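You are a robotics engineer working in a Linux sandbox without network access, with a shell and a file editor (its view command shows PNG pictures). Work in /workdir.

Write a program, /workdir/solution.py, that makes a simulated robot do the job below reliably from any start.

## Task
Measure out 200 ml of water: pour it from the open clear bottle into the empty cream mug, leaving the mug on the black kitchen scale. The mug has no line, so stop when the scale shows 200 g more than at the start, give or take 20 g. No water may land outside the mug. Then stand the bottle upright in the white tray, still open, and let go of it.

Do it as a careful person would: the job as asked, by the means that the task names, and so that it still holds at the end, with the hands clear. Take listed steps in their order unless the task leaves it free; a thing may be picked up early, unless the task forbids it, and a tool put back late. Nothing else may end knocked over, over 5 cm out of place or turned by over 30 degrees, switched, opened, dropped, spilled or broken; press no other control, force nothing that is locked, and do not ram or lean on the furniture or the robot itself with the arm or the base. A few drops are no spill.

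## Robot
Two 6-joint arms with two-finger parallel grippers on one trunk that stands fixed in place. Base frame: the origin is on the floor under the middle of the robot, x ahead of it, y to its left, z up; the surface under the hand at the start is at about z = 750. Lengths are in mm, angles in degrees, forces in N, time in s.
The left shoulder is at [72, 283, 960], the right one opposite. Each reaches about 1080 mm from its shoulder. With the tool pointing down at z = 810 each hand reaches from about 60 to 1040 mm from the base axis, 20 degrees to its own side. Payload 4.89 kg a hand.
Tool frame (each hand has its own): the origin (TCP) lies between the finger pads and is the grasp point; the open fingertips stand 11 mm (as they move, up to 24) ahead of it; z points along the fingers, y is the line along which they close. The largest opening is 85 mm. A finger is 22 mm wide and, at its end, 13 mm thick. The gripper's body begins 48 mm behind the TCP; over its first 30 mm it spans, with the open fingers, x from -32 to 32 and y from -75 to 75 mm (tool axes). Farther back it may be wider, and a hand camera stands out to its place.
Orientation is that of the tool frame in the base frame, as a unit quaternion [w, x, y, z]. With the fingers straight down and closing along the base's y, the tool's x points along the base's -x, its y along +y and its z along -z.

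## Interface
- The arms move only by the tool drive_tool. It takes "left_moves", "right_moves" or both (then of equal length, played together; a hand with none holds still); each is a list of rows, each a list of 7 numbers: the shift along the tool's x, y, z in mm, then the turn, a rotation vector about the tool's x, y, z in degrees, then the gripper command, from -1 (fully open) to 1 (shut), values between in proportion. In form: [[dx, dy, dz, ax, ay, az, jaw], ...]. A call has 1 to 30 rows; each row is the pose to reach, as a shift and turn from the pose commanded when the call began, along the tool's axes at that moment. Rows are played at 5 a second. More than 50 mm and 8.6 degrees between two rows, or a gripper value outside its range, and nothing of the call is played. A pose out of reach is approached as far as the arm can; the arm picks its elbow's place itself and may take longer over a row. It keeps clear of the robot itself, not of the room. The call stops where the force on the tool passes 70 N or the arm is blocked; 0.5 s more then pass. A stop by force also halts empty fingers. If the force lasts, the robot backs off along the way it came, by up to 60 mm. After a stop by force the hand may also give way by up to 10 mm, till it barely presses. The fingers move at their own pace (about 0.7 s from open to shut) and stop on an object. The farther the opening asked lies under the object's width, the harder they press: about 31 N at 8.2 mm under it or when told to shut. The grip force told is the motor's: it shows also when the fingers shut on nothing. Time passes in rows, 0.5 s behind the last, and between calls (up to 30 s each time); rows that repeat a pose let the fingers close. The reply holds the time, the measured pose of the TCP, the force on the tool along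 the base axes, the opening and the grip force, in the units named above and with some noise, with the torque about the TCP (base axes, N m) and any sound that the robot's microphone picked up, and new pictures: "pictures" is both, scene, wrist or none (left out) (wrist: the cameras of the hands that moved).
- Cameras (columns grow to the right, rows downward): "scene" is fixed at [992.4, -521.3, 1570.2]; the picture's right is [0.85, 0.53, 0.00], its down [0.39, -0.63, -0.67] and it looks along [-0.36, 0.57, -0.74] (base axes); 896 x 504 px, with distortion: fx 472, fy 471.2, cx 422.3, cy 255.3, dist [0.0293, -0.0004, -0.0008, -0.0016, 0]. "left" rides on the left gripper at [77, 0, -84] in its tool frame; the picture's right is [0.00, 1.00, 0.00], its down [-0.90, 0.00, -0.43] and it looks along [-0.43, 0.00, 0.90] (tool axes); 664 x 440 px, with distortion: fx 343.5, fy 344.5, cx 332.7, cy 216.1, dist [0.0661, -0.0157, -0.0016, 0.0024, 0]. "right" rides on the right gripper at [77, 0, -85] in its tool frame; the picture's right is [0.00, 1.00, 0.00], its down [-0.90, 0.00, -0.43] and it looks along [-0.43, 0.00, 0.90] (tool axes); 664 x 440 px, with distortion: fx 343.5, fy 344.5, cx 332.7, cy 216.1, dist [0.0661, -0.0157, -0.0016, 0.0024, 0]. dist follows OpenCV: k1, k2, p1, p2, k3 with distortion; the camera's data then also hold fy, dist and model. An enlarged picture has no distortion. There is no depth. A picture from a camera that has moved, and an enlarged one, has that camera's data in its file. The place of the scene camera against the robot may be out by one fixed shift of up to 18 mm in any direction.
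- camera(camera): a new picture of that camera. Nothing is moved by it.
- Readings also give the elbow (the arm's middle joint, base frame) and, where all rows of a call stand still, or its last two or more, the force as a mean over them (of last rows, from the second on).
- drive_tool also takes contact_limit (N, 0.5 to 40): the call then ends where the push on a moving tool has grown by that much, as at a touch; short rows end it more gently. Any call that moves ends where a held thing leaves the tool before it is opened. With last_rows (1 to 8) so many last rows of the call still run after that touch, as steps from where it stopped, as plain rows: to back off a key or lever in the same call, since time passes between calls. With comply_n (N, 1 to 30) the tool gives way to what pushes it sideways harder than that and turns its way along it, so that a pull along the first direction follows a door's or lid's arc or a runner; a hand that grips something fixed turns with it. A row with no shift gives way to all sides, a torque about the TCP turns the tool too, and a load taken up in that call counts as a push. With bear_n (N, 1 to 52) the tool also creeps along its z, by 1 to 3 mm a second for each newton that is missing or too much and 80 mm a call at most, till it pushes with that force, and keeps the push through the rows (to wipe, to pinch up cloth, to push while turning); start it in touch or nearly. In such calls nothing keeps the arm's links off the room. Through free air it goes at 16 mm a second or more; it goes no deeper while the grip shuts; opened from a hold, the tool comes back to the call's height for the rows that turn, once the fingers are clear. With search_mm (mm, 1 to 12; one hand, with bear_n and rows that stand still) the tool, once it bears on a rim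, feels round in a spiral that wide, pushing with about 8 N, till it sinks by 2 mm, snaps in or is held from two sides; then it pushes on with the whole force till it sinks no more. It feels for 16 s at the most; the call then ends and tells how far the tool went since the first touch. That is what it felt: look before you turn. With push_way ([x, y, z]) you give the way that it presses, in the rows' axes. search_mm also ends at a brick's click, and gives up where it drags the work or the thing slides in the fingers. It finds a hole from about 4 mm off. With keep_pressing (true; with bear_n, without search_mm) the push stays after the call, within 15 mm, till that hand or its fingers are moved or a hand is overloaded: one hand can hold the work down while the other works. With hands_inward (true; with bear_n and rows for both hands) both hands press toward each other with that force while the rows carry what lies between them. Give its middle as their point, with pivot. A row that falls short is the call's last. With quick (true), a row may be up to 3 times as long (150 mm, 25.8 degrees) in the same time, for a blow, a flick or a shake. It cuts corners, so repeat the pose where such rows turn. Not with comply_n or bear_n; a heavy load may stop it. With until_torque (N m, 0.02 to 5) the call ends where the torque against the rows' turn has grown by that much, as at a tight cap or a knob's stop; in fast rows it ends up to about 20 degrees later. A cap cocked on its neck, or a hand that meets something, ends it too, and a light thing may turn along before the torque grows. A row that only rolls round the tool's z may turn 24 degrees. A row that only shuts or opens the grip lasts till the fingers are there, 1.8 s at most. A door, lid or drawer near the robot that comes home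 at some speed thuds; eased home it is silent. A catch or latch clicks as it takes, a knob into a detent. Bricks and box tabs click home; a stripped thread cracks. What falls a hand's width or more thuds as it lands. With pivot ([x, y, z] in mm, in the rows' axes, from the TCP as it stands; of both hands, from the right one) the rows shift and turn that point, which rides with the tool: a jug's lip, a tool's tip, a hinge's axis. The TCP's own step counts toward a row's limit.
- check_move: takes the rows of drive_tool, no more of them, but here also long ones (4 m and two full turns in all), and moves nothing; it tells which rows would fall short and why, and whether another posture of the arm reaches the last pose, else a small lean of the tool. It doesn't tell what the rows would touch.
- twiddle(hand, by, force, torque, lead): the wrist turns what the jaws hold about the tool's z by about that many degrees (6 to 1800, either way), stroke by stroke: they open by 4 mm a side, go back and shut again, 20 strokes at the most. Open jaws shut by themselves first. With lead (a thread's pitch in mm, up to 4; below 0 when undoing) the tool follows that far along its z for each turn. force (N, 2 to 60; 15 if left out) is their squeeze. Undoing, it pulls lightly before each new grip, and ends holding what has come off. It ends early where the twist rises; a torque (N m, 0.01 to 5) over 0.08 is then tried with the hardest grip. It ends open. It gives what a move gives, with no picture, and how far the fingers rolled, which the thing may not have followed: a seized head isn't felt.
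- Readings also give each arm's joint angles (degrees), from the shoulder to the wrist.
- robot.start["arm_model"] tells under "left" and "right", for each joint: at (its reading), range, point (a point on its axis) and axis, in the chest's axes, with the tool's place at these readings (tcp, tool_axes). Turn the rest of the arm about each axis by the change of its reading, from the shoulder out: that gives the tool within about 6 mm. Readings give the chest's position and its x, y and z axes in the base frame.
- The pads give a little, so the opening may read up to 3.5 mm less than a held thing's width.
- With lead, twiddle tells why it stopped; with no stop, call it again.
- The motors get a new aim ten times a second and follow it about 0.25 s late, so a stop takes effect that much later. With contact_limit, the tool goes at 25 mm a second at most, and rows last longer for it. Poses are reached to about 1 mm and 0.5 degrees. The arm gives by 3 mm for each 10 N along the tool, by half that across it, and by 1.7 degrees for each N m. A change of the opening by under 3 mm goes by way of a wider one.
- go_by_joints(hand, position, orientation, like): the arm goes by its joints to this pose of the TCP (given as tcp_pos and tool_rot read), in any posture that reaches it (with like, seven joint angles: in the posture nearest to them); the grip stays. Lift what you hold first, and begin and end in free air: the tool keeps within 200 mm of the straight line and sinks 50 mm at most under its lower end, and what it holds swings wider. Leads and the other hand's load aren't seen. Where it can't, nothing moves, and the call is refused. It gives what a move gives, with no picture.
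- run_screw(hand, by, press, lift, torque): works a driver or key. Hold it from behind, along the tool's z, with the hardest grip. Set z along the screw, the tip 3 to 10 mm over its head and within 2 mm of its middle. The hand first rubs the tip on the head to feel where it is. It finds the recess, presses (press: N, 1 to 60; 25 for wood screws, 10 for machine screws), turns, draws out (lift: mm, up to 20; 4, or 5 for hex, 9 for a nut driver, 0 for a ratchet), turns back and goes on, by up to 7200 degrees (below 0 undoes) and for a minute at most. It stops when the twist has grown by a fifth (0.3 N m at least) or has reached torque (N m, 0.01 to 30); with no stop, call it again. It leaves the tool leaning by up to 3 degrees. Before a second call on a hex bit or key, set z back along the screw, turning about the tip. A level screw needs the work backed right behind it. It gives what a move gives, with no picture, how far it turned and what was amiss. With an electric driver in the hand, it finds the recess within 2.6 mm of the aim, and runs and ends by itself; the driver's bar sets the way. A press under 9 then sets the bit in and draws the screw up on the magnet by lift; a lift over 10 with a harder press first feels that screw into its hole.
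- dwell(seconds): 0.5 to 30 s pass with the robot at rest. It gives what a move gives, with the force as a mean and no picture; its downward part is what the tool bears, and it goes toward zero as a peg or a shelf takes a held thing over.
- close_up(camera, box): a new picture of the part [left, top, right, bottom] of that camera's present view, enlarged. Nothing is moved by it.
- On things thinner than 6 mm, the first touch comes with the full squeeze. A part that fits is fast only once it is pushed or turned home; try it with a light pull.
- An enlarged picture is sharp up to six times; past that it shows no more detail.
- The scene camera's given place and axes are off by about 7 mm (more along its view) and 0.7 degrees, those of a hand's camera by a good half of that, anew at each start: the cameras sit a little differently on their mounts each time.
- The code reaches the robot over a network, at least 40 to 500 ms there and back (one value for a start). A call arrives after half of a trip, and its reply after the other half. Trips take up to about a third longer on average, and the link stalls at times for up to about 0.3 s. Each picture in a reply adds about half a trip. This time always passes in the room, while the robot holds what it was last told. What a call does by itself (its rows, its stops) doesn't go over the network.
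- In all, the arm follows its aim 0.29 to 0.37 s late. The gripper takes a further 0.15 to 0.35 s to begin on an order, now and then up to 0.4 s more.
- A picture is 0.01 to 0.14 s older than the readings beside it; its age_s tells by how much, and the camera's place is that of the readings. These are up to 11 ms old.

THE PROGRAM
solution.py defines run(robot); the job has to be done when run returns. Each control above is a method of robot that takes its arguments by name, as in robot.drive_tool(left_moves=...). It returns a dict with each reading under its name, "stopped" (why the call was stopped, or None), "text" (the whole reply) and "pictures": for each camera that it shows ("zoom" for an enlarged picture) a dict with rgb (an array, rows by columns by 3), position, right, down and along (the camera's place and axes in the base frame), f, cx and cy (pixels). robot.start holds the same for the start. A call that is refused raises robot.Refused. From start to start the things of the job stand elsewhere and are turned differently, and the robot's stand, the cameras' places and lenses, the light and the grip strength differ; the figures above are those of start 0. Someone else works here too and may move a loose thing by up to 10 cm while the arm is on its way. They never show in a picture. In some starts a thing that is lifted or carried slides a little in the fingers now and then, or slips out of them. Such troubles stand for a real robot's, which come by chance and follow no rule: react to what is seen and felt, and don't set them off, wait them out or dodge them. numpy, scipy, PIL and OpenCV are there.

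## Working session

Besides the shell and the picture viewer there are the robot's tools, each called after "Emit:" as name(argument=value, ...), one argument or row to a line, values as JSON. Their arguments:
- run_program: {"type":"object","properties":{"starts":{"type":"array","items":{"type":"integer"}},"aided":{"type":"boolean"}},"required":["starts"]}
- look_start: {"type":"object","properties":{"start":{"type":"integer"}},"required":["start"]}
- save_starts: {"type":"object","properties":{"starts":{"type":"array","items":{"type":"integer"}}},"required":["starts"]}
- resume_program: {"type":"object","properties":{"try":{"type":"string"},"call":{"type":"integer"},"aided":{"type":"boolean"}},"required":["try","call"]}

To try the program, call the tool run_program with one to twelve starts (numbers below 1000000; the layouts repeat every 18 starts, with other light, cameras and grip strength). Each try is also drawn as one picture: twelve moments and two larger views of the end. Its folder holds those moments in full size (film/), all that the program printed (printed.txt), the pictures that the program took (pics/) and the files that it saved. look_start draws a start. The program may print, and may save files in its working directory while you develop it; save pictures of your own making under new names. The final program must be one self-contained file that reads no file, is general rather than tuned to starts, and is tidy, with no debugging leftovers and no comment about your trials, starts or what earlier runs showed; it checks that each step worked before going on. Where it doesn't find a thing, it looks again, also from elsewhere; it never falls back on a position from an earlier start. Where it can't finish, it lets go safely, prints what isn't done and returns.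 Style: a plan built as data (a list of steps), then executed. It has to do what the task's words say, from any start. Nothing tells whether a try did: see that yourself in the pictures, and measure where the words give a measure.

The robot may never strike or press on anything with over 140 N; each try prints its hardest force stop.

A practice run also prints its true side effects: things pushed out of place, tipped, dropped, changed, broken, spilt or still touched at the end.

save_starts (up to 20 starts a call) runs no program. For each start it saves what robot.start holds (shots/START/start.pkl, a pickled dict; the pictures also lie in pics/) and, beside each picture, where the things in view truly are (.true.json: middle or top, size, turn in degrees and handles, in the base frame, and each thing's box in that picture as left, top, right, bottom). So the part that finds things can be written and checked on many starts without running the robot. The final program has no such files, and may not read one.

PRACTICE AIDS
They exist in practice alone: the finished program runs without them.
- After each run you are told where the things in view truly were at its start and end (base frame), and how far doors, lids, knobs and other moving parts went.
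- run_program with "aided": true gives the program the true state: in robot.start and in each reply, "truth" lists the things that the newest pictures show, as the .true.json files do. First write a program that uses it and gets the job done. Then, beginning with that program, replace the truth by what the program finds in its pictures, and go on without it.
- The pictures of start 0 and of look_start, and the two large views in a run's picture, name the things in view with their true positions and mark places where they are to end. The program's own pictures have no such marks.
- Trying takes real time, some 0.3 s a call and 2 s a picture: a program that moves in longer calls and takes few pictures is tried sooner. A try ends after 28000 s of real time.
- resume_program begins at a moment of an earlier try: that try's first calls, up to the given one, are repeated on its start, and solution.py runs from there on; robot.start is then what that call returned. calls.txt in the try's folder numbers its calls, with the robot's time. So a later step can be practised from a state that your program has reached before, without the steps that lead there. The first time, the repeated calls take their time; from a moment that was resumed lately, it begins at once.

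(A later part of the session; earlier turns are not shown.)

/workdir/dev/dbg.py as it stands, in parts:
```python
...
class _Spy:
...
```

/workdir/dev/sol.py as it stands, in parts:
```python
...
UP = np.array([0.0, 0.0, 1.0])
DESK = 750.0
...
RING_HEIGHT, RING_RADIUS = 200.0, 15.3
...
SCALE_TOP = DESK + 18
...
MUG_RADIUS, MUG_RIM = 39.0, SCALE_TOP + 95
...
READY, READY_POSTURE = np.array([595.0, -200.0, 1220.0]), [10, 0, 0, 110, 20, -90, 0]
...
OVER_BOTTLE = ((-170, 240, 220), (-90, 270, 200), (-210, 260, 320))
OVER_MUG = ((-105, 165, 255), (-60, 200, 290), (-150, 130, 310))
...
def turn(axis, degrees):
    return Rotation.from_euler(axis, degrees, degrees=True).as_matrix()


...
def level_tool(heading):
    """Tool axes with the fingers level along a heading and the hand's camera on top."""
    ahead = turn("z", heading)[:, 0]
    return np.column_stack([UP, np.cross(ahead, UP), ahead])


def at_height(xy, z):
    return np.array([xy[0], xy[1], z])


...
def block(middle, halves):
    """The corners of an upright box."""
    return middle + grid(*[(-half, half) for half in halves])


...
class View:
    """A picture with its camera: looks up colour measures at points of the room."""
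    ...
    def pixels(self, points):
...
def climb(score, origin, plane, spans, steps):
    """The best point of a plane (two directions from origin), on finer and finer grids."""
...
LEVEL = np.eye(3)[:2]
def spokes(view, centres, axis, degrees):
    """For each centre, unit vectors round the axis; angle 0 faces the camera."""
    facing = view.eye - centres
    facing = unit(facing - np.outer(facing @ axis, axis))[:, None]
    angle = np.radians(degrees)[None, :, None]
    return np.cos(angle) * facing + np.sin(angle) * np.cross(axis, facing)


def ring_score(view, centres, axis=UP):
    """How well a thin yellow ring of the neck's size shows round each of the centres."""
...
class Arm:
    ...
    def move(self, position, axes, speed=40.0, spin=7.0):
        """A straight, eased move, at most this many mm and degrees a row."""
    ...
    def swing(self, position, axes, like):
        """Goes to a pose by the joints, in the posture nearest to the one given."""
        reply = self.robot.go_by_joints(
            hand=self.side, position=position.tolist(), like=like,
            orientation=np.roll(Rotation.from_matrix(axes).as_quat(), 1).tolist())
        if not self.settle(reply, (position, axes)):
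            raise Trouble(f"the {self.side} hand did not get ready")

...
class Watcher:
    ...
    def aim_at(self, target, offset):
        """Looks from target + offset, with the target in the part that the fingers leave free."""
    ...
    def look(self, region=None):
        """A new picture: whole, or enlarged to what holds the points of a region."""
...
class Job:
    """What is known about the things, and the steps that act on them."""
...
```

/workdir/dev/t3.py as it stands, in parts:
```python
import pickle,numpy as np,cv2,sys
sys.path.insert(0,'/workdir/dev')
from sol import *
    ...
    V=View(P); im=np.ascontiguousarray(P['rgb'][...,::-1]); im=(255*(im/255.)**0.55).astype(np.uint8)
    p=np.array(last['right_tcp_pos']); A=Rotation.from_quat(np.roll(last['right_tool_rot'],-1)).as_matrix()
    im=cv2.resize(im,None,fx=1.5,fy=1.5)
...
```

View /workdir/pics/a.png

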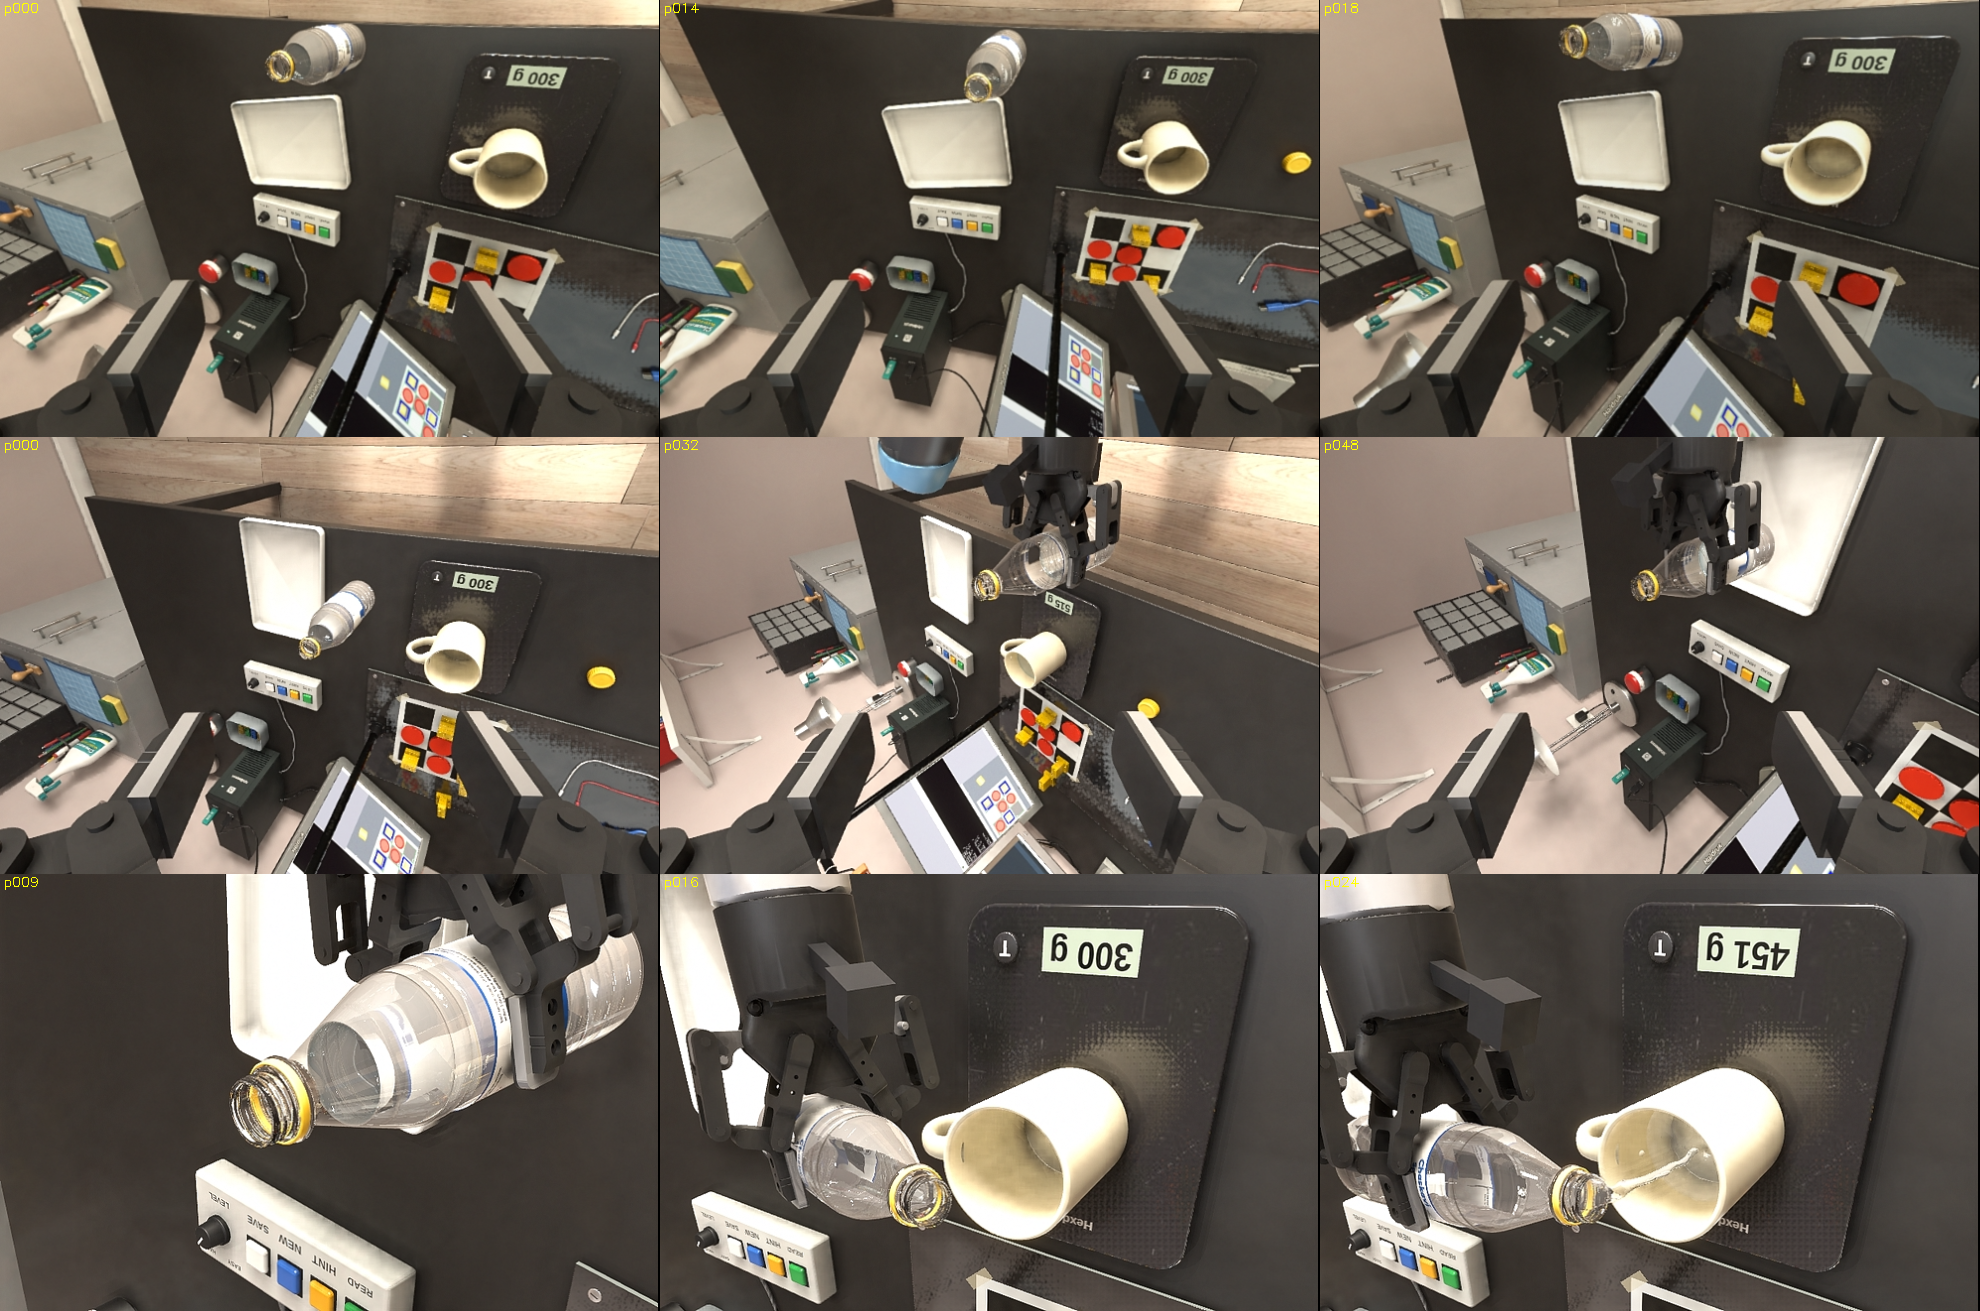

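```bash
cd /workdir && cat > dev/e6.py <<'EOF'

def run(robot):
    s=_Spy(robot); j=Job(s); W=j.watcher
    def C(n): return np.array(s.T[n]['centre'])
    tgt=np.array([750,-20,750.])
    offs=((-170, 230, 560), (-220, 90, 600), (-100, 320, 540))
    W.aim_at(tgt,offs[0]); j.hand.swing(READY, level_tool(0) @ turn("y", -30), READY_POSTURE)
    for o in offs:
        W.aim_at(tgt,o); s.tag='survey'; W.look()
    ring=at_height(C('water bottle'),950)
    s.tag='survey_zoom'; W.look(block(ring - 70 * UP, (45, 45, 95)))
    W.aim_at(ring-50*UP,np.array(OVER_BOTTLE[0])+50*UP); s.tag='bottle_zoom'; W.look(block(ring - 70 * UP, (45, 45, 95))); s.tag='bottle_full'; W.look()
    t=C('piece tray')
    j.hand.move(at_height(t,1020)-[100,0,0],level_tool(5))
    W.aim_at(at_height(t,DESK),(-150,300,430))
    b=C('water bottle')
    if abs(b[1]-t[1])>150:
        j.hand.move(at_height(t,895),level_tool(5))
    s.tag='tray'; W.look()
    W.aim_at(at_height(t,DESK),(-60,330,420)); W.look()
    rim=at_height(C('mug')+[0,18,0],MUG_RIM)
    W.aim_at(rim-[30,20,0],OVER_MUG[0]); s.tag='mug'; W.look(np.vstack([block(rim - 45 * UP, (50, 50, 50)),block(at_height(rim, SCALE_TOP), (140, 100, 0))]))
    W.look()
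EOF
cat dev/sol.py dev/dbg.py dev/e6.py > solution.py; python -c "import solution"
```

```text
(no output)
```

Emit:
run_program(
  starts=[109,111,112,113,114,115,116,117,118,119,120,122],
  aided=true,
)

```text
start 109: the program crashed; ended at 27 s after 16 calls; force stops 0; side effects: none; picture: runs/007_start109/film.png
truly, at the start (base frame, mm): water bottle middle [896.0, -30.0, 856.0], turned 80.0 degrees; mug middle [828.0, 232.0, 815.0], turned -90.0 degrees; piece tray middle [844.0, -279.0, 761.0], turned -97.0 degrees; kitchen scale tare button middle [724.0, 195.0, 769.0], slid to -0.0 (shut 0.0, open 2.0); kitchen scale middle [810.0, 250.0, 759.0], turned -90.0 degrees
truly, at the end (base frame, mm): water bottle middle [896.0, -30.0, 856.0], turned 80.0 degrees; mug middle [828.0, 232.0, 815.0], turned -90.0 degrees; piece tray middle [844.0, -279.0, 761.0], turned -97.0 degrees; level dial middle [1047.0, -190.0, 788.0], turned to 0.0 degrees (shut 0.0, open 70.0); save key middle [1049.0, -146.0, 781.0], slid to -0.0 (shut 0.0, open 2.0); key box middle [1045.0, -120.0, 765.0], turned -90.0 degrees; new key middle [1049.0, -112.0, 781.0], slid to -0.0 (shut 0.0, open 2.0); hint key middle [1049.0, -78.0, 781.0], slid to -0.0 (shut 0.0, open 2.0); read key middle [1049.0, -44.0, 782.0], slid to -0.0 (shut 0.0, open 2.0); camera shutter middle [1073.0, 241.0, 1225.0], slid to 22.0 (shut 0.0, open 22.0); camera lead middle [1209.0, -26.0, 1079.0]; kitchen scale tare button middle [724.0, 195.0, 769.0], slid to -0.0 (shut 0.0, open 2.0); spare brick middle [1232.0, -283.0, 759.0], turned -3.0 degrees; spare brick middle [1232.0, -239.0, 759.0], turned 5.0 degrees; spare brick middle [1232.0, -217.0, 759.0], turned 5.0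 degrees; kitchen scale middle [810.0, 250.0, 759.0], turned -90.0 degrees
truly, parts that move: kitchen scale tare button slides from 0 (shut) to 2 (open) mm: -0 at the start, -0 to -0 on the way, -0 at the end; camera shutter slides from 0 (shut) to 22 (open) mm: 22 at the start, 22 to 22 on the way, 22 at the end; level dial turns from 0 (shut) to 70 (open) degrees: 0 at the start, 0 to 0 on the way, 0 at the end; save key slides from 0 (shut) to 2 (open) mm: -0 at the start, -0 to -0 on the way, -0 at the end; new key slides from 0 (shut) to 2 (open) mm: -0 at the start, -0 to -0 on the way, -0 at the end; hint key slides from 0 (shut) to 2 (open) mm: -0 at the start, -0 to -0 on the way, -0 at the end; read key slides from 0 (shut) to 2 (open) mm: -0 at the start, -0 to -0 on the way, -0 at the end
Traceback (most recent call last):
  File "solution.py", line 879, in run
    W.aim_at(at_height(t,DESK),(-60,330,420)); W.look()
    ~~~~~~~~^^^^^^^^^^^^^^^^^^^^^^^^^^^^^^^^^
  File "solution.py", line 445, in aim_at
    self.arm.move(position, axes)
    ~~~~~~~~~~~~~^^^^^^^^^^^^^^^^
  File "solution.py", line 407, in move
    self.follow([(start + share * (position - start),
    ~~~~~~~~~~~^^^^^^^^^^^^^^^^^^^^^^^^^^^^^^^^^^^^^^
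  File "solution.py", line 399, in follow
    raise Trouble(f"the {self.side} hand was held up on its way")
<run_path>.Trouble: the left hand was held up on its way

start 111: the program ran to its end; ended at 30 s after 20 calls; force stops 0; side effects: none; picture: runs/007_start111/film.png
truly, at the start (base frame, mm): water bottle middle [828.0, 46.0, 856.0], turned 148.0 degrees; mug middle [878.0, 182.0, 815.0], turned -90.0 degrees; piece tray middle [825.0, -223.0, 761.0], turned -54.0 degrees; kitchen scale tare button middle [774.0, 145.0, 769.0], slid to -0.0 (shut 0.0, open 2.0)
truly, at the end (base frame, mm): water bottle middle [828.0, 46.0, 856.0], turned 148.0 degrees; mug middle [878.0, 182.0, 815.0], turned -90.0 degrees; piece tray middle [825.0, -223.0, 761.0], turned -54.0 degrees; level dial middle [1097.0, -240.0, 788.0], turned to 0.0 degrees (shut 0.0, open 70.0); save key middle [1099.0, -196.0, 781.0], slid to -0.0 (shut 0.0, open 2.0); new key middle [1099.0, -162.0, 781.0], slid to -0.0 (shut 0.0, open 2.0); key box middle [1095.0, -170.0, 765.0], turned -90.0 degrees; kitchen scale middle [860.0, 200.0, 759.0], turned -90.0 degrees; hint key middle [1099.0, -128.0, 781.0], slid to -0.0 (shut 0.0, open 2.0); lid middle [900.0, 400.0, 756.0], turned -90.0 degrees; read key middle [1099.0, -94.0, 782.0], slid to -0.0 (shut 0.0, open 2.0); kitchen scale tare button middle [774.0, 145.0, 769.0], slid to -0.0 (shut 0.0, open 2.0); top brick middle [1075.0, 214.0, 787.0], turned -92.0 degrees; middle brick middle [1075.0, 214.0, 777.0], turned -92.0 degrees; lower brick middle [1075.0, 214.0, 768.0], turned -92.0 degrees; disc middle [1078.0, 273.0, 756.0], turned -40.0 degrees
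truly, parts that move: kitchen scale tare button slides from 0 (shut) to 2 (open) mm: -0 at the start, -0 to -0 on the way, -0 at the end; level dial turns from 0 (shut) to 70 (open) degrees: 0 at the start, 0 to 0 on the way, 0 at the end; save key slides from 0 (shut) to 2 (open) mm: -0 at the start, -0 to -0 on the way, -0 at the end; new key slides from 0 (shut) to 2 (open) mm: -0 at the start, -0 to -0 on the way, -0 at the end; hint key slides from 0 (shut) to 2 (open) mm: -0 at the start, -0 to -0 on the way, -0 at the end; read key slides from 0 (shut) to 2 (open) mm: -0 at the start, -0 to -0 on the way, -0 at the end

start 112: the program crashed; ended at 30 s after 16 calls; force stops 0; side effects: none; picture: runs/007_start112/film.png
truly, at the start (base frame, mm): water bottle middle [813.0, -15.0, 856.0], turned -148.0 degrees; mug middle [878.0, 132.0, 815.0], turned -90.0 degrees; piece tray middle [867.0, -351.0, 761.0], turned -19.0 degrees
truly, at the end (base frame, mm): water bottle middle [813.0, -15.0, 856.0], turned -148.0 degrees; mug middle [878.0, 132.0, 815.0], turned -90.0 degrees; piece tray middle [867.0, -351.0, 761.0], turned -19.0 degrees; level dial middle [1097.0, -290.0, 788.0], turned to 0.0 degrees (shut 0.0, open 70.0); save key middle [1099.0, -246.0, 781.0], slid to -0.0 (shut 0.0, open 2.0); key box middle [1095.0, -220.0, 765.0], turned -90.0 degrees; new key middle [1099.0, -212.0, 781.0], slid to -0.0 (shut 0.0, open 2.0); hint key middle [1099.0, -178.0, 781.0], slid to -0.0 (shut 0.0, open 2.0); read key middle [1099.0, -144.0, 782.0], slid to -0.0 (shut 0.0, open 2.0); kitchen scale tare button middle [774.0, 95.0, 769.0], slid to -0.0 (shut 0.0, open 2.0); kitchen scale middle [860.0, 150.0, 759.0],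 turned -90.0 degrees; camera lead middle [1259.0, -126.0, 1079.0]; spare brick middle [1282.0, -361.0, 759.0], turned 0.0 degrees; spare brick middle [1282.0, -339.0, 759.0], turned 5.0 degrees
truly, parts that move: kitchen scale tare button slides from 0 (shut) to 2 (open) mm: -0 at the start, -0 to -0 on the way, -0 at the end; level dial turns from 0 (shut) to 70 (open) degrees: 0 at the start, 0 to 0 on the way, 0 at the end; save key slides from 0 (shut) to 2 (open) mm: -0 at the start, -0 to -0 on the way, -0 at the end; new key slides from 0 (shut) to 2 (open) mm: -0 at the start, -0 to -0 on the way, -0 at the end; hint key slides from 0 (shut) to 2 (open) mm: -0 at the start, -0 to -0 on the way, -0 at the end; read key slides from 0 (shut) to 2 (open) mm: -0 at the start, -0 to -0 on the way, -0 at the end
Traceback (most recent call last):
  File "solution.py", line 879, in run
    W.aim_at(at_height(t,DESK),(-60,330,420)); W.look()
    ~~~~~~~~^^^^^^^^^^^^^^^^^^^^^^^^^^^^^^^^^
  File "solution.py", line 445, in aim_at
    self.arm.move(position, axes)
    ~~~~~~~~~~~~~^^^^^^^^^^^^^^^^
  File "solution.py", line 407, in move
    self.follow([(start + share * (position - start),
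    ~~~~~~~~~~~^^^^^^^^^^^^^^^^^^^^^^^^^^^^^^^^^^^^^^
  File "solution.py", line 399, in follow
    raise Trouble(f"the {self.side} hand was held up on its way")
<run_path>.Trouble: the left hand was held up on its way

start 113: the program ran to its end; ended at 27 s after 20 calls; force stops 0; side effects: none; picture: runs/007_start113/film.png
truly, at the start (base frame, mm): water bottle middle [765.0, -64.0, 856.0], turned 165.0 degrees; mug middle [778.0, 182.0, 815.0], turned -90.0 degrees; piece tray middle [760.0, -264.0, 761.0], turned 180.0 degrees; kitchen scale tare button middle [674.0, 145.0, 769.0], slid to -0.0 (shut 0.0, open 2.0)
truly, at the end (base frame, mm): water bottle middle [765.0, -64.0, 856.0], turned 165.0 degrees; mug middle [778.0, 182.0, 815.0], turned -90.0 degrees; piece tray middle [760.0, -264.0, 761.0], turned 180.0 degrees; level dial middle [997.0, -240.0, 788.0], turned to 0.0 degrees (shut 0.0, open 70.0); save key middle [999.0, -196.0, 781.0], slid to -0.0 (shut 0.0, open 2.0); new key middle [999.0, -162.0, 781.0], slid to -0.0 (shut 0.0, open 2.0); key box middle [995.0, -170.0, 765.0], turned -90.0 degrees; hint key middle [999.0, -128.0, 781.0], slid to -0.0 (shut 0.0, open 2.0); kitchen scale middle [760.0, 200.0, 759.0], turned -90.0 degrees; read key middle [999.0, -94.0, 782.0], slid to -0.0 (shut 0.0, open 2.0); lid middle [800.0, 400.0, 756.0], turned -90.0 degrees; kitchen scale tare button middle [674.0, 145.0, 769.0], slid to -0.0 (shut 0.0, open 2.0); camera shutter middle [1023.0, 191.0, 1225.0], slid to 22.0 (shut 0.0, open 22.0); top brick middle [975.0, 214.0, 787.0], turned -92.0 degrees; middle brick middle [975.0, 214.0, 777.0], turned -92.0 degrees; lower brick middle [975.0, 214.0, 768.0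], turned -92.0 degrees
truly, parts that move: kitchen scale tare button slides from 0 (shut) to 2 (open) mm: -0 at the start, -0 to -0 on the way, -0 at the end; camera shutter slides from 0 (shut) to 22 (open) mm: 22 at the start, 22 to 22 on the way, 22 at the end; level dial turns from 0 (shut) to 70 (open) degrees: 0 at the start, 0 to 0 on the way, 0 at the end; save key slides from 0 (shut) to 2 (open) mm: -0 at the start, -0 to -0 on the way, -0 at the end; new key slides from 0 (shut) to 2 (open) mm: -0 at the start, -0 to -0 on the way, -0 at the end; hint key slides from 0 (shut) to 2 (open) mm: -0 at the start, -0 to -0 on the way, -0 at the end; read key slides from 0 (shut) to 2 (open) mm: -0 at the start, -0 to -0 on the way, -0 at the end

start 114: the program crashed; ended at 26 s after 16 calls; force stops 0; side effects: none; picture: runs/007_start114/film.png
truly, at the start (base frame, mm): water bottle middle [722.0, -47.0, 856.0], turned -113.0 degrees; mug middle [828.0, 132.0, 815.0], turned -90.0 degrees; piece tray middle [832.0, -335.0, 761.0], turned 45.0 degrees; kitchen scale tare button middle [724.0, 95.0, 769.0], slid to -0.0 (shut 0.0, open 2.0); kitchen scale middle [810.0, 150.0, 759.0], turned -90.0 degrees
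truly, at the end (base frame, mm): water bottle middle [722.0, -47.0, 856.0], turned -113.0 degrees; mug middle [828.0, 132.0, 815.0], turned -90.0 degrees; piece tray middle [832.0, -335.0, 761.0], turned 45.0 degrees; level dial middle [1047.0, -290.0, 788.0], turned to 0.0 degrees (shut 0.0, open 70.0); save key middle [1049.0, -246.0, 781.0], slid to -0.0 (shut 0.0, open 2.0); new key middle [1049.0, -212.0, 781.0], slid to -0.0 (shut 0.0, open 2.0); key box middle [1045.0, -220.0, 765.0], turned -90.0 degrees; hint key middle [1049.0, -178.0, 781.0], slid to -0.0 (shut 0.0, open 2.0); read key middle [1049.0, -144.0, 782.0], slid to -0.0 (shut 0.0, open 2.0); camera shutter middle [1073.0, 141.0, 1225.0], slid to 22.0 (shut 0.0, open 22.0); kitchen scale tare button middle [724.0, 95.0, 769.0], slid to -0.0 (shut 0.0, open 2.0); camera lead middle [1209.0, -126.0, 1079.0]; kitchen scale middle [810.0, 150.0, 759.0], turned -90.0 degrees; top brick middle [1025.0, 164.0, 787.0], turned -92.0 degrees; brick tub middle [1250.0, -350.0, 770.0], turned -90.0 degrees; middle brick middle [1025.0, 164.0, 777.0], turned -92.0 degrees
truly, parts that move: kitchen scale tare button slides from 0 (shut) to 2 (open) mm: -0 at the start, -0 to -0 on the way, -0 at the end; camera shutter slides from 0 (shut) to 22 (open) mm: 22 at the start, 22 to 22 on the way, 22 at the end; level dial turns from 0 (shut) to 70 (open) degrees: 0 at the start, 0 to 0 on the way, 0 at the end; save key slides from 0 (shut) to 2 (open) mm: -0 at the start, -0 to -0 on the way, -0 at the end; new key slides from 0 (shut) to 2 (open) mm: -0 at the start, -0 to -0 on the way, -0 at the end; hint key slides from 0 (shut) to 2 (open) mm: -0 at the start, -0 to -0 on the way, -0 at the end; read key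 slides from 0 (shut) to 2 (open) mm: -0 at the start, -0 to -0 on the way, -0 at the end
Traceback (most recent call last):
  File "solution.py", line 879, in run
    W.aim_at(at_height(t,DESK),(-60,330,420)); W.look()
    ~~~~~~~~^^^^^^^^^^^^^^^^^^^^^^^^^^^^^^^^^
  File "solution.py", line 445, in aim_at
    self.arm.move(position, axes)
    ~~~~~~~~~~~~~^^^^^^^^^^^^^^^^
  File "solution.py", line 407, in move
    self.follow([(start + share * (position - start),
    ~~~~~~~~~~~^^^^^^^^^^^^^^^^^^^^^^^^^^^^^^^^^^^^^^
  File "solution.py", line 399, in follow
    raise Trouble(f"the {self.side} hand was held up on its way")
<run_path>.Trouble: the left hand was held up on its way

start 115: the program ran to its end; ended at 30 s after 20 calls; force stops 0; side effects: none; picture: runs/007_start115/film.png
truly, at the start (base frame, mm): water bottle middle [716.0, -37.0, 856.0], turned 81.0 degrees; mug middle [828.0, 132.0, 815.0], turned -90.0 degrees; piece tray middle [797.0, -329.0, 761.0], turned -14.0 degrees; kitchen scale tare button middle [724.0, 95.0, 769.0], slid to -0.0 (shut 0.0, open 2.0); kitchen scale middle [810.0, 150.0, 759.0], turned -90.0 degrees; lid middle [850.0, 350.0, 756.0], turned -90.0 degrees
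truly, at the end (base frame, mm): water bottle middle [716.0, -37.0, 856.0], turned 81.0 degrees; mug middle [828.0, 132.0, 815.0], turned -90.0 degrees; piece tray middle [797.0, -329.0, 761.0], turned -14.0 degrees; level dial middle [1047.0, -290.0, 788.0], turned to 0.0 degrees (shut 0.0, open 70.0); save key middle [1049.0, -246.0, 781.0], slid to -0.0 (shut 0.0, open 2.0); new key middle [1049.0, -212.0, 781.0], slid to -0.0 (shut 0.0, open 2.0); key box middle [1045.0, -220.0, 765.0], turned -90.0 degrees; kitchen scale middle [810.0, 150.0, 759.0], turned -90.0 degrees; hint key middle [1049.0, -178.0, 781.0], slid to -0.0 (shut 0.0, open 2.0); lid middle [850.0, 350.0, 756.0], turned -90.0 degrees; kitchen scale tare button middle [724.0, 95.0, 769.0], slid to -0.0 (shut 0.0, open 2.0); read key middle [1049.0, -144.0, 782.0], slid to -0.0 (shut 0.0, open 2.0); camera shutter middle [1073.0, 141.0, 1225.0], slid to 22.0 (shut 0.0, open 22.0); top brick middle [1025.0, 164.0, 787.0], turned -92.0 degrees; middle brick middle [1025.0, 164.0, 777.0], turned -92.0 degrees; lower brick middle [1025.0, 164.0, 768.0], turned -92.0 degrees
truly, parts that move: kitchen scale tare button slides from 0 (shut) to 2 (open) mm: -0 at the start, -0 to -0 on the way, -0 at the end; camera shutter slides from 0 (shut) to 22 (open) mm: 22 at the start, 22 to 22 on the way, 22 at the end; level dial turns from 0 (shut) to 70 (open) degrees: 0 at the start, 0 to 0 on the way, 0 at the end; save key slides from 0 (shut) to 2 (open) mm: -0 at the start, -0 to -0 on the way, -0 at the end; new key slides from 0 (shut) to 2 (open) mm: -0 at the start, -0 to -0 on the way, -0 at the end; hint key slides from 0 (shut) to 2 (open) mm: -0 at the start, -0 to -0 on the way, -0 at the end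; read key slides from 0 (shut) to 2 (open) mm: -0 at the start, -0 to -0 on the way, -0 at the end

start 116: the program crashed; ended at 25 s after 16 calls; force stops 0; side effects: none; picture: runs/007_start116/film.png
truly, at the start (base frame, mm): water bottle middle [762.0, -83.0, 856.0], turned 123.0 degrees; mug middle [828.0, 132.0, 815.0], turned -90.0 degrees; piece tray middle [820.0, -374.0, 761.0], turned -91.0 degrees
truly, at the end (base frame, mm): water bottle middle [762.0, -83.0, 856.0], turned 123.0 degrees; mug middle [828.0, 132.0, 815.0], turned -90.0 degrees; piece tray middle [820.0, -374.0, 761.0], turned -91.0 degrees; level dial middle [1047.0, -290.0, 788.0], turned to 0.0 degrees (shut 0.0, open 70.0); save key middle [1049.0, -246.0, 781.0], slid to -0.0 (shut 0.0, open 2.0); key box middle [1045.0, -220.0, 765.0], turned -90.0 degrees; new key middle [1049.0, -212.0, 781.0], slid to -0.0 (shut 0.0, open 2.0); hint key middle [1049.0, -178.0, 781.0], slid to -0.0 (shut 0.0, open 2.0); read key middle [1049.0, -144.0, 782.0], slid to -0.0 (shut 0.0, open 2.0); camera shutter middle [1073.0, 141.0, 1225.0], slid to 22.0 (shut 0.0, open 22.0); kitchen scale tare button middle [724.0, 95.0, 769.0], slid to -0.0 (shut 0.0, open 2.0); camera lead middle [1209.0, -126.0, 1079.0]; kitchen scale middle [810.0, 150.0, 759.0], turned -90.0 degrees; spare brick middle [1232.0, -383.0, 759.0], turned -3.0 degrees; spare brick middle [1232.0, -361.0, 759.0], turned 0.0 degrees; spare brick middle [1232.0, -339.0, 759.0], turned 5.0 degrees
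truly, parts that move: camera shutter slides from 0 (shut) to 22 (open) mm: 22 at the start, 22 to 22 on the way, 22 at the end; kitchen scale tare button slides from 0 (shut) to 2 (open) mm: -0 at the start, -0 to -0 on the way, -0 at the end; level dial turns from 0 (shut) to 70 (open) degrees: 0 at the start, 0 to 0 on the way, 0 at the end; save key slides from 0 (shut) to 2 (open) mm: -0 at the start, -0 to -0 on the way, -0 at the end; new key slides from 0 (shut) to 2 (open) mm: -0 at the start, -0 to -0 on the way, -0 at the end; read key slides from 0 (shut) to 2 (open) mm: -0 at the start, -0 to -0 on the way, -0 at the end; hint key slides from 0 (shut) to 2 (open) mm: -0 at the start, -0 to -0 on the way, -0 at the end
Traceback (most recent call last):
  File "solution.py", line 879, in run
    W.aim_at(at_height(t,DESK),(-60,330,420)); W.look()
    ~~~~~~~~^^^^^^^^^^^^^^^^^^^^^^^^^^^^^^^^^
  File "solution.py", line 445, in aim_at
    self.arm.move(position, axes)
    ~~~~~~~~~~~~~^^^^^^^^^^^^^^^^
  File "solution.py", line 407, in move
    self.follow([(start + share * (position - start),
    ~~~~~~~~~~~^^^^^^^^^^^^^^^^^^^^^^^^^^^^^^^^^^^^^^
  File "solution.py", line 399, in follow
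    raise Trouble(f"the {self.side} hand was held up on its way")
<run_path>.Trouble: the left hand was held up on its way

start 117: the program ran to its end; ended at 28 s after 20 calls; force stops 0; side effects: none; picture: runs/007_start117/film.png
truly, at the start (base frame, mm): water bottle middle [768.0, 34.0, 856.0], turned -15.0 degrees; mug middle [828.0, 232.0, 815.0], turned -90.0 degrees; piece tray middle [819.0, -224.0, 761.0], turned 168.0 degrees; kitchen scale tare button middle [724.0, 195.0, 769.0], slid to -0.0 (shut 0.0, open 2.0); kitchen scale middle [810.0, 250.0, 759.0], turned -90.0 degrees; lid middle [850.0, 450.0, 756.0], turned -90.0 degrees
truly, at the end (base frame, mm): water bottle middle [768.0, 34.0, 856.0], turned -15.0 degrees; mug middle [828.0, 232.0, 815.0], turned -90.0 degrees; piece tray middle [819.0, -224.0, 761.0], turned 168.0 degrees; level dial middle [1047.0, -190.0, 788.0], turned to 0.0 degrees (shut 0.0, open 70.0); save key middle [1049.0, -146.0, 781.0], slid to -0.0 (shut 0.0, open 2.0); new key middle [1049.0, -112.0, 781.0], slid to -0.0 (shut 0.0, open 2.0); key box middle [1045.0, -120.0, 765.0], turned -90.0 degrees; hint key middle [1049.0, -78.0, 781.0], slid to -0.0 (shut 0.0, open 2.0); kitchen scale middle [810.0, 250.0, 759.0], turned -90.0 degrees; read key middle [1049.0, -44.0, 782.0], slid to -0.0 (shut 0.0, open 2.0); lid middle [850.0, 450.0, 756.0], turned -90.0 degrees; kitchen scale tare button middle [724.0, 195.0, 769.0], slid to -0.0 (shut 0.0, open 2.0); camera shutter middle [1073.0, 241.0, 1225.0], slid to 22.0 (shut 0.0, open 22.0); top brick middle [1025.0, 264.0, 787.0], turned -92.0 degrees; middle brick middle [1025.0, 264.0, 777.0], turned -92.0 degrees; lower brick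 middle [1025.0, 264.0, 768.0], turned -92.0 degrees
truly, parts that move: kitchen scale tare button slides from 0 (shut) to 2 (open) mm: -0 at the start, -0 to -0 on the way, -0 at the end; camera shutter slides from 0 (shut) to 22 (open) mm: 22 at the start, 22 to 22 on the way, 22 at the end; level dial turns from 0 (shut) to 70 (open) degrees: 0 at the start, 0 to 0 on the way, 0 at the end; save key slides from 0 (shut) to 2 (open) mm: -0 at the start, -0 to -0 on the way, -0 at the end; new key slides from 0 (shut) to 2 (open) mm: -0 at the start, -0 to -0 on the way, -0 at the end; hint key slides from 0 (shut) to 2 (open) mm: -0 at the start, -0 to -0 on the way, -0 at the end; read key slides from 0 (shut) to 2 (open) mm: -0 at the start, -0 to -0 on the way, -0 at the end

start 118: the program ran to its end; ended at 28 s after 20 calls; force stops 0; side effects: none; picture: runs/007_start118/film.png
truly, at the start (base frame, mm): water bottle middle [848.0, -62.0, 856.0], turned -142.0 degrees; mug middle [778.0, 132.0, 815.0], turned -90.0 degrees; piece tray middle [771.0, -247.0, 761.0], turned -178.0 degrees
truly, at the end (base frame, mm): water bottle middle [848.0, -62.0, 856.0], turned -142.0 degrees; mug middle [778.0, 132.0, 815.0], turned -90.0 degrees; piece tray middle [771.0, -247.0, 761.0], turned -178.0 degrees; level dial middle [997.0, -290.0, 788.0], turned to 0.0 degrees (shut 0.0, open 70.0); save key middle [999.0, -246.0, 781.0], slid to -0.0 (shut 0.0, open 2.0); new key middle [999.0, -212.0, 781.0], slid to -0.0 (shut 0.0, open 2.0); key box middle [995.0, -220.0, 765.0], turned -90.0 degrees; hint key middle [999.0, -178.0, 781.0], slid to -0.0 (shut 0.0, open 2.0); read key middle [999.0, -144.0, 782.0], slid to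 -0.0 (shut 0.0, open 2.0); kitchen scale middle [760.0, 150.0, 759.0], turned -90.0 degrees; lid middle [800.0, 350.0, 756.0], turned -90.0 degrees; kitchen scale tare button middle [674.0, 95.0, 769.0], slid to -0.0 (shut 0.0, open 2.0); camera shutter middle [1023.0, 141.0, 1225.0], slid to 22.0 (shut 0.0, open 22.0); top brick middle [975.0, 164.0, 787.0], turned -92.0 degrees; middle brick middle [975.0, 164.0, 777.0], turned -92.0 degrees; lower brick middle [975.0, 164.0, 768.0], turned -92.0 degrees
truly, parts that move: camera shutter slides from 0 (shut) to 22 (open) mm: 22 at the start, 22 to 22 on the way, 22 at the end; kitchen scale tare button slides from 0 (shut) to 2 (open) mm: -0 at the start, -0 to -0 on the way, -0 at the end; level dial turns from 0 (shut) to 70 (open) degrees: 0 at the start, 0 to 0 on the way, 0 at the end; save key slides from 0 (shut) to 2 (open) mm: -0 at the start, -0 to -0 on the way, -0 at the end; new key slides from 0 (shut) to 2 (open) mm: -0 at the start, -0 to -0 on the way, -0 at the end; hint key slides from 0 (shut) to 2 (open) mm: -0 at the start, -0 to -0 on the way, -0 at the end; read key slides from 0 (shut) to 2 (open) mm: -0 at the start, -0 to -0 on the way, -0 at the end

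start 119: the program ran to its end; ended at 37 s after 20 calls; force stops 0; side effects: none; picture: runs/007_start119/film.png
truly, at the start (base frame, mm): water bottle middle [847.0, -111.0, 856.0], turned -78.0 degrees; mug middle [828.0, 132.0, 815.0], turned -90.0 degrees; piece tray middle [774.0, -360.0, 761.0], turned 135.0 degrees
truly, at the end (base frame, mm): water bottle middle [847.0, -111.0, 856.0], turned -78.0 degrees; mug middle [828.0, 132.0, 815.0], turned -90.0 degrees; piece tray middle [774.0, -360.0, 761.0], turned 135.0 degrees; level dial middle [1047.0, -290.0, 788.0], turned to 0.0 degrees (shut 0.0, open 70.0); kitchen scale middle [810.0, 150.0, 759.0], turned -90.0 degrees; lid middle [850.0, 350.0, 756.0], turned -90.0 degrees; save key middle [1049.0, -246.0, 781.0], slid to -0.0 (shut 0.0, open 2.0); kitchen scale tare button middle [724.0, 95.0, 769.0], slid to -0.0 (shut 0.0, open 2.0); key box middle [1045.0, -220.0, 765.0], turned -90.0 degrees; new key middle [1049.0, -212.0, 781.0], slid to -0.0 (shut 0.0, open 2.0); hint key middle [1049.0, -178.0, 781.0], slid to -0.0 (shut 0.0, open 2.0); camera shutter middle [1073.0, 141.0, 1225.0], slid to 22.0 (shut 0.0, open 22.0); read key middle [1049.0, -144.0, 782.0], slid to -0.0 (shut 0.0, open 2.0); top brick middle [1025.0, 164.0, 787.0], turned -92.0 degrees; middle brick middle [1025.0, 164.0, 777.0], turned -92.0 degrees; lower brick middle [1025.0, 164.0, 768.0], turned -92.0 degrees
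truly, parts that move: camera shutter slides from 0 (shut) to 22 (open) mm: 22 at the start, 22 to 22 on the way, 22 at the end; kitchen scale tare button slides from 0 (shut) to 2 (open) mm: -0 at the start, -0 to -0 on the way, -0 at the end; level dial turns from 0 (shut) to 70 (open) degrees: 0 at the start, 0 to 0 on the way, 0 at the end; save key slides from 0 (shut) to 2 (open) mm: -0 at the start, -0 to -0 on the way, -0 at the end; new key slides from 0 (shut) to 2 (open) mm: -0 at the start, -0 to -0 on the way, -0 at the end; hint key slides from 0 (shut) to 2 (open) mm: -0 at the start, -0 to -0 on the way, -0 at the end; read key slides from 0 (shut) to 2 (open) mm: -0 at the start, -0 to -0 on the way, -0 at the end

start 120: the program ran to its end; ended at 32 s after 20 calls; force stops 0; side effects: none; picture: runs/007_start120/film.png
truly, at the start (base frame, mm): water bottle middle [792.0, -51.0, 856.0], turned 157.0 degrees; mug middle [828.0, 182.0, 815.0], turned -90.0 degrees; piece tray middle [821.0, -279.0, 761.0], turned 20.0 degrees
truly, at the end (base frame, mm): water bottle middle [792.0, -51.0, 856.0], turned 157.0 degrees; mug middle [828.0, 182.0, 815.0], turned -90.0 degrees; piece tray middle [821.0, -279.0, 761.0], turned 20.0 degrees; level dial middle [1047.0, -240.0, 788.0], turned to 0.0 degrees (shut 0.0, open 70.0); save key middle [1049.0, -196.0, 781.0], slid to -0.0 (shut 0.0, open 2.0); new key middle [1049.0, -162.0, 781.0], slid to -0.0 (shut 0.0, open 2.0); key box middle [1045.0, -170.0, 765.0], turned -90.0 degrees; hint key middle [1049.0, -128.0, 781.0], slid to -0.0 (shut 0.0, open 2.0); kitchen scale middle [810.0, 200.0, 759.0], turned -90.0 degrees; read key middle [1049.0, -94.0, 782.0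], slid to -0.0 (shut 0.0, open 2.0); lid middle [850.0, 400.0, 756.0], turned -90.0 degrees; kitchen scale tare button middle [724.0, 145.0, 769.0], slid to -0.0 (shut 0.0, open 2.0); camera shutter middle [1073.0, 191.0, 1225.0], slid to 22.0 (shut 0.0, open 22.0); top brick middle [1025.0, 214.0, 787.0], turned -92.0 degrees; middle brick middle [1025.0, 214.0, 777.0], turned -92.0 degrees; lower brick middle [1025.0, 214.0, 768.0], turned -92.0 degrees
truly, parts that move: camera shutter slides from 0 (shut) to 22 (open) mm: 22 at the start, 22 to 22 on the way, 22 at the end; kitchen scale tare button slides from 0 (shut) to 2 (open) mm: -0 at the start, -0 to -0 on the way, -0 at the end; level dial turns from 0 (shut) to 70 (open) degrees: 0 at the start, 0 to 0 on the way, 0 at the end; save key slides from 0 (shut) to 2 (open) mm: -0 at the start, -0 to -0 on the way, -0 at the end; new key slides from 0 (shut) to 2 (open) mm: -0 at the start, -0 to -0 on the way, -0 at the end; hint key slides from 0 (shut) to 2 (open) mm: -0 at the start, -0 to -0 on the way, -0 at the end; read key slides from 0 (shut) to 2 (open) mm: -0 at the start, -0 to -0 on the way, -0 at the end

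start 122: the program crashed; ended at 24 s after 16 calls; force stops 0; side effects: none; picture: runs/007_start122/film.png
truly, at the start (base frame, mm): water bottle middle [898.0, 30.0, 856.0], turned -163.0 degrees; mug middle [828.0, 232.0, 815.0], turned -90.0 degrees; piece tray middle [895.0, -203.0, 761.0], turned 8.0 degrees; kitchen scale tare button middle [724.0, 195.0, 769.0], slid to -0.0 (shut 0.0, open 2.0)
truly, at the end (base frame, mm): water bottle middle [898.0, 30.0, 856.0], turned -163.0 degrees; mug middle [828.0, 232.0, 815.0], turned -90.0 degrees; piece tray middle [895.0, -203.0, 761.0], turned 8.0 degrees; level dial middle [1047.0, -190.0, 788.0], turned to 0.0 degrees (shut 0.0, open 70.0); save key middle [1049.0, -146.0, 781.0], slid to -0.0 (shut 0.0, open 2.0); new key middle [1049.0, -112.0, 781.0], slid to -0.0 (shut 0.0, open 2.0); key box middle [1045.0, -120.0, 765.0], turned -90.0 degrees; hint key middle [1049.0, -78.0, 781.0], slid to -0.0 (shut 0.0, open 2.0); read key middle [1049.0, -44.0, 782.0], slid to -0.0 (shut 0.0, open 2.0); camera lead middle [1209.0, -26.0, 1079.0]; spare brick middle [1232.0, -239.0, 759.0], turned 5.0 degrees; spare brick middle [1232.0, -261.0, 759.0], turned 0.0 degrees; spare brick middle [1232.0, -283.0, 759.0], turned -3.0 degrees; key box lead middle [1240.0, -128.0, 754.0]; brick tub middle [1250.0, -250.0, 770.0], turned -90.0 degrees; kitchen scale tare button middle [724.0, 195.0, 769.0], slid to -0.0 (shut 0.0, open 2.0)
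truly, parts that move: kitchen scale tare button slides from 0 (shut) to 2 (open) mm: -0 at the start, -0 to -0 on the way, -0 at the end; level dial turns from 0 (shut) to 70 (open) degrees: 0 at the start, 0 to 0 on the way, 0 at the end; save key slides from 0 (shut) to 2 (open) mm: -0 at the start, -0 to -0 on the way, -0 at the end; new key slides from 0 (shut) to 2 (open) mm: -0 at the start, -0 to -0 on the way, -0 at the end; hint key slides from 0 (shut) to 2 (open) mm: -0 at the start, -0 to -0 on the way, -0 at the end; read key slides from 0 (shut) to 2 (open) mm: -0 at the start, -0 to -0 on the way, -0 at the end
Traceback (most recent call last):
  File "solution.py", line 879, in run
    W.aim_at(at_height(t,DESK),(-60,330,420)); W.look()
    ~~~~~~~~^^^^^^^^^^^^^^^^^^^^^^^^^^^^^^^^^
  File "solution.py", line 445, in aim_at
    self.arm.move(position, axes)
    ~~~~~~~~~~~~~^^^^^^^^^^^^^^^^
  File "solution.py", line 407, in move
    self.follow([(start + share * (position - start),
    ~~~~~~~~~~~^^^^^^^^^^^^^^^^^^^^^^^^^^^^^^^^^^^^^^
  File "solution.py", line 399, in follow
    raise Trouble(f"the {self.side} hand was held up on its way")
<run_path>.Trouble: the left hand was held up on its way
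```

```bash
cd /workdir && grep -h '!!' runs/007_start*/log.txt | cut -c1-220; cat > dev/data.py <<'EOF'
import pickle,numpy as np,cv2,time,sys,glob
sys.path.insert(0,'/workdir/dev')
from sol import *
np.set_printoptions(precision=2,suppress=True,linewidth=200)
def pics(tags,runs=('006','007','008','009','01')):
    for f in sorted(sum([glob.glob(f'/workdir/runs/{r}*/p[0-9]*.pkl') for r in runs],[])):
        P,last,T,tag=pickle.load(open(f,'rb'))
        if T and (tags is None or tag in tags): yield f[14:-4].replace('_start',':'),P,last,T,tag
def rpose(last): return np.array(last['right_tcp_pos']),Rotation.from_quat(np.roll(last['right_tool_rot'],-1)).as_matrix()
EOF
cat > dev/t4.py <<'EOF'
from data import *
ims=[]
for n,P,last,T,tag in pics(('survey','survey_zoom','bottle_zoom'),('007',)):
    if tag=='survey' and not n.endswith('000'): continue
    V=View(P); b=at_height(T['water bottle']['centre'],950)
    r,sc=climb(lambda c: ring_score(V,c),b,LEVEL,(12,12),(1,.5))
    u=V.pixels(r); rad=V.focal[0]*30/np.linalg.norm(r-V.eye); k=80/rad
    M=np.array([[k,0,80-k*u[0]],[0,k,80-k*u[1]]])
    im=cv2.warpAffine(np.ascontiguousarray(P['rgb'][...,::-1]),M,(160,160),flags=cv2.INTER_CUBIC)
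    w=spokes(V,r[None],UP,np.linspace(-105,105,13))[0]
    for radius,rise,col in ((RING_RADIUS,0,(0,0,255)),(19,-5,(255,0,0)),(10,6,(0,255,0))):
        for q in (V.pixels(r+radius*w+rise*UP)-u)*k+80: cv2.circle(im,tuple(q.round().astype(int).tolist()),1,col,-1)
    cv2.putText(im,f'{sc:.2f}',(2,12),0,.45,(255,255,0),1); ims.append(im)
cv2.imwrite('/workdir/pics/a.png',np.vstack([np.hstack(ims[i:i+9]) for i in range(0,36,9)]))
EOF
cd dev && python t4.py
```

```text
27.1   !! drive_tool None ['left hand out of reach, approached as far as the arm can: row 4 (row 4: joint 3 at its end (1 is at the shoulder); short by 7.0 mm and 1.0 degrees)']
29.7   !! drive_tool None ['left hand out of reach, approached as far as the arm can: row 2 (row 2: joint 3 at its end (1 is at the shoulder); short by 5.0 mm and 1.0 degrees)']
25.7   !! drive_tool None ['left hand out of reach, approached as far as the arm can: row 4 (row 4: joint 3 at its end (1 is at the shoulder); short by 12.0 mm and 2.0 degrees)']
24.6   !! drive_tool None ['left hand out of reach, approached as far as the arm can: row 3 (row 3: joint 3 at its end (1 is at the shoulder); short by 4.0 mm and 1.0 degrees)']
24.0   !! drive_tool None ['left hand out of reach, approached as far as the arm can: row 3 (row 3: joint 3 at its end (1 is at the shoulder); short by 19.0 mm and 2.0 degrees)']
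```

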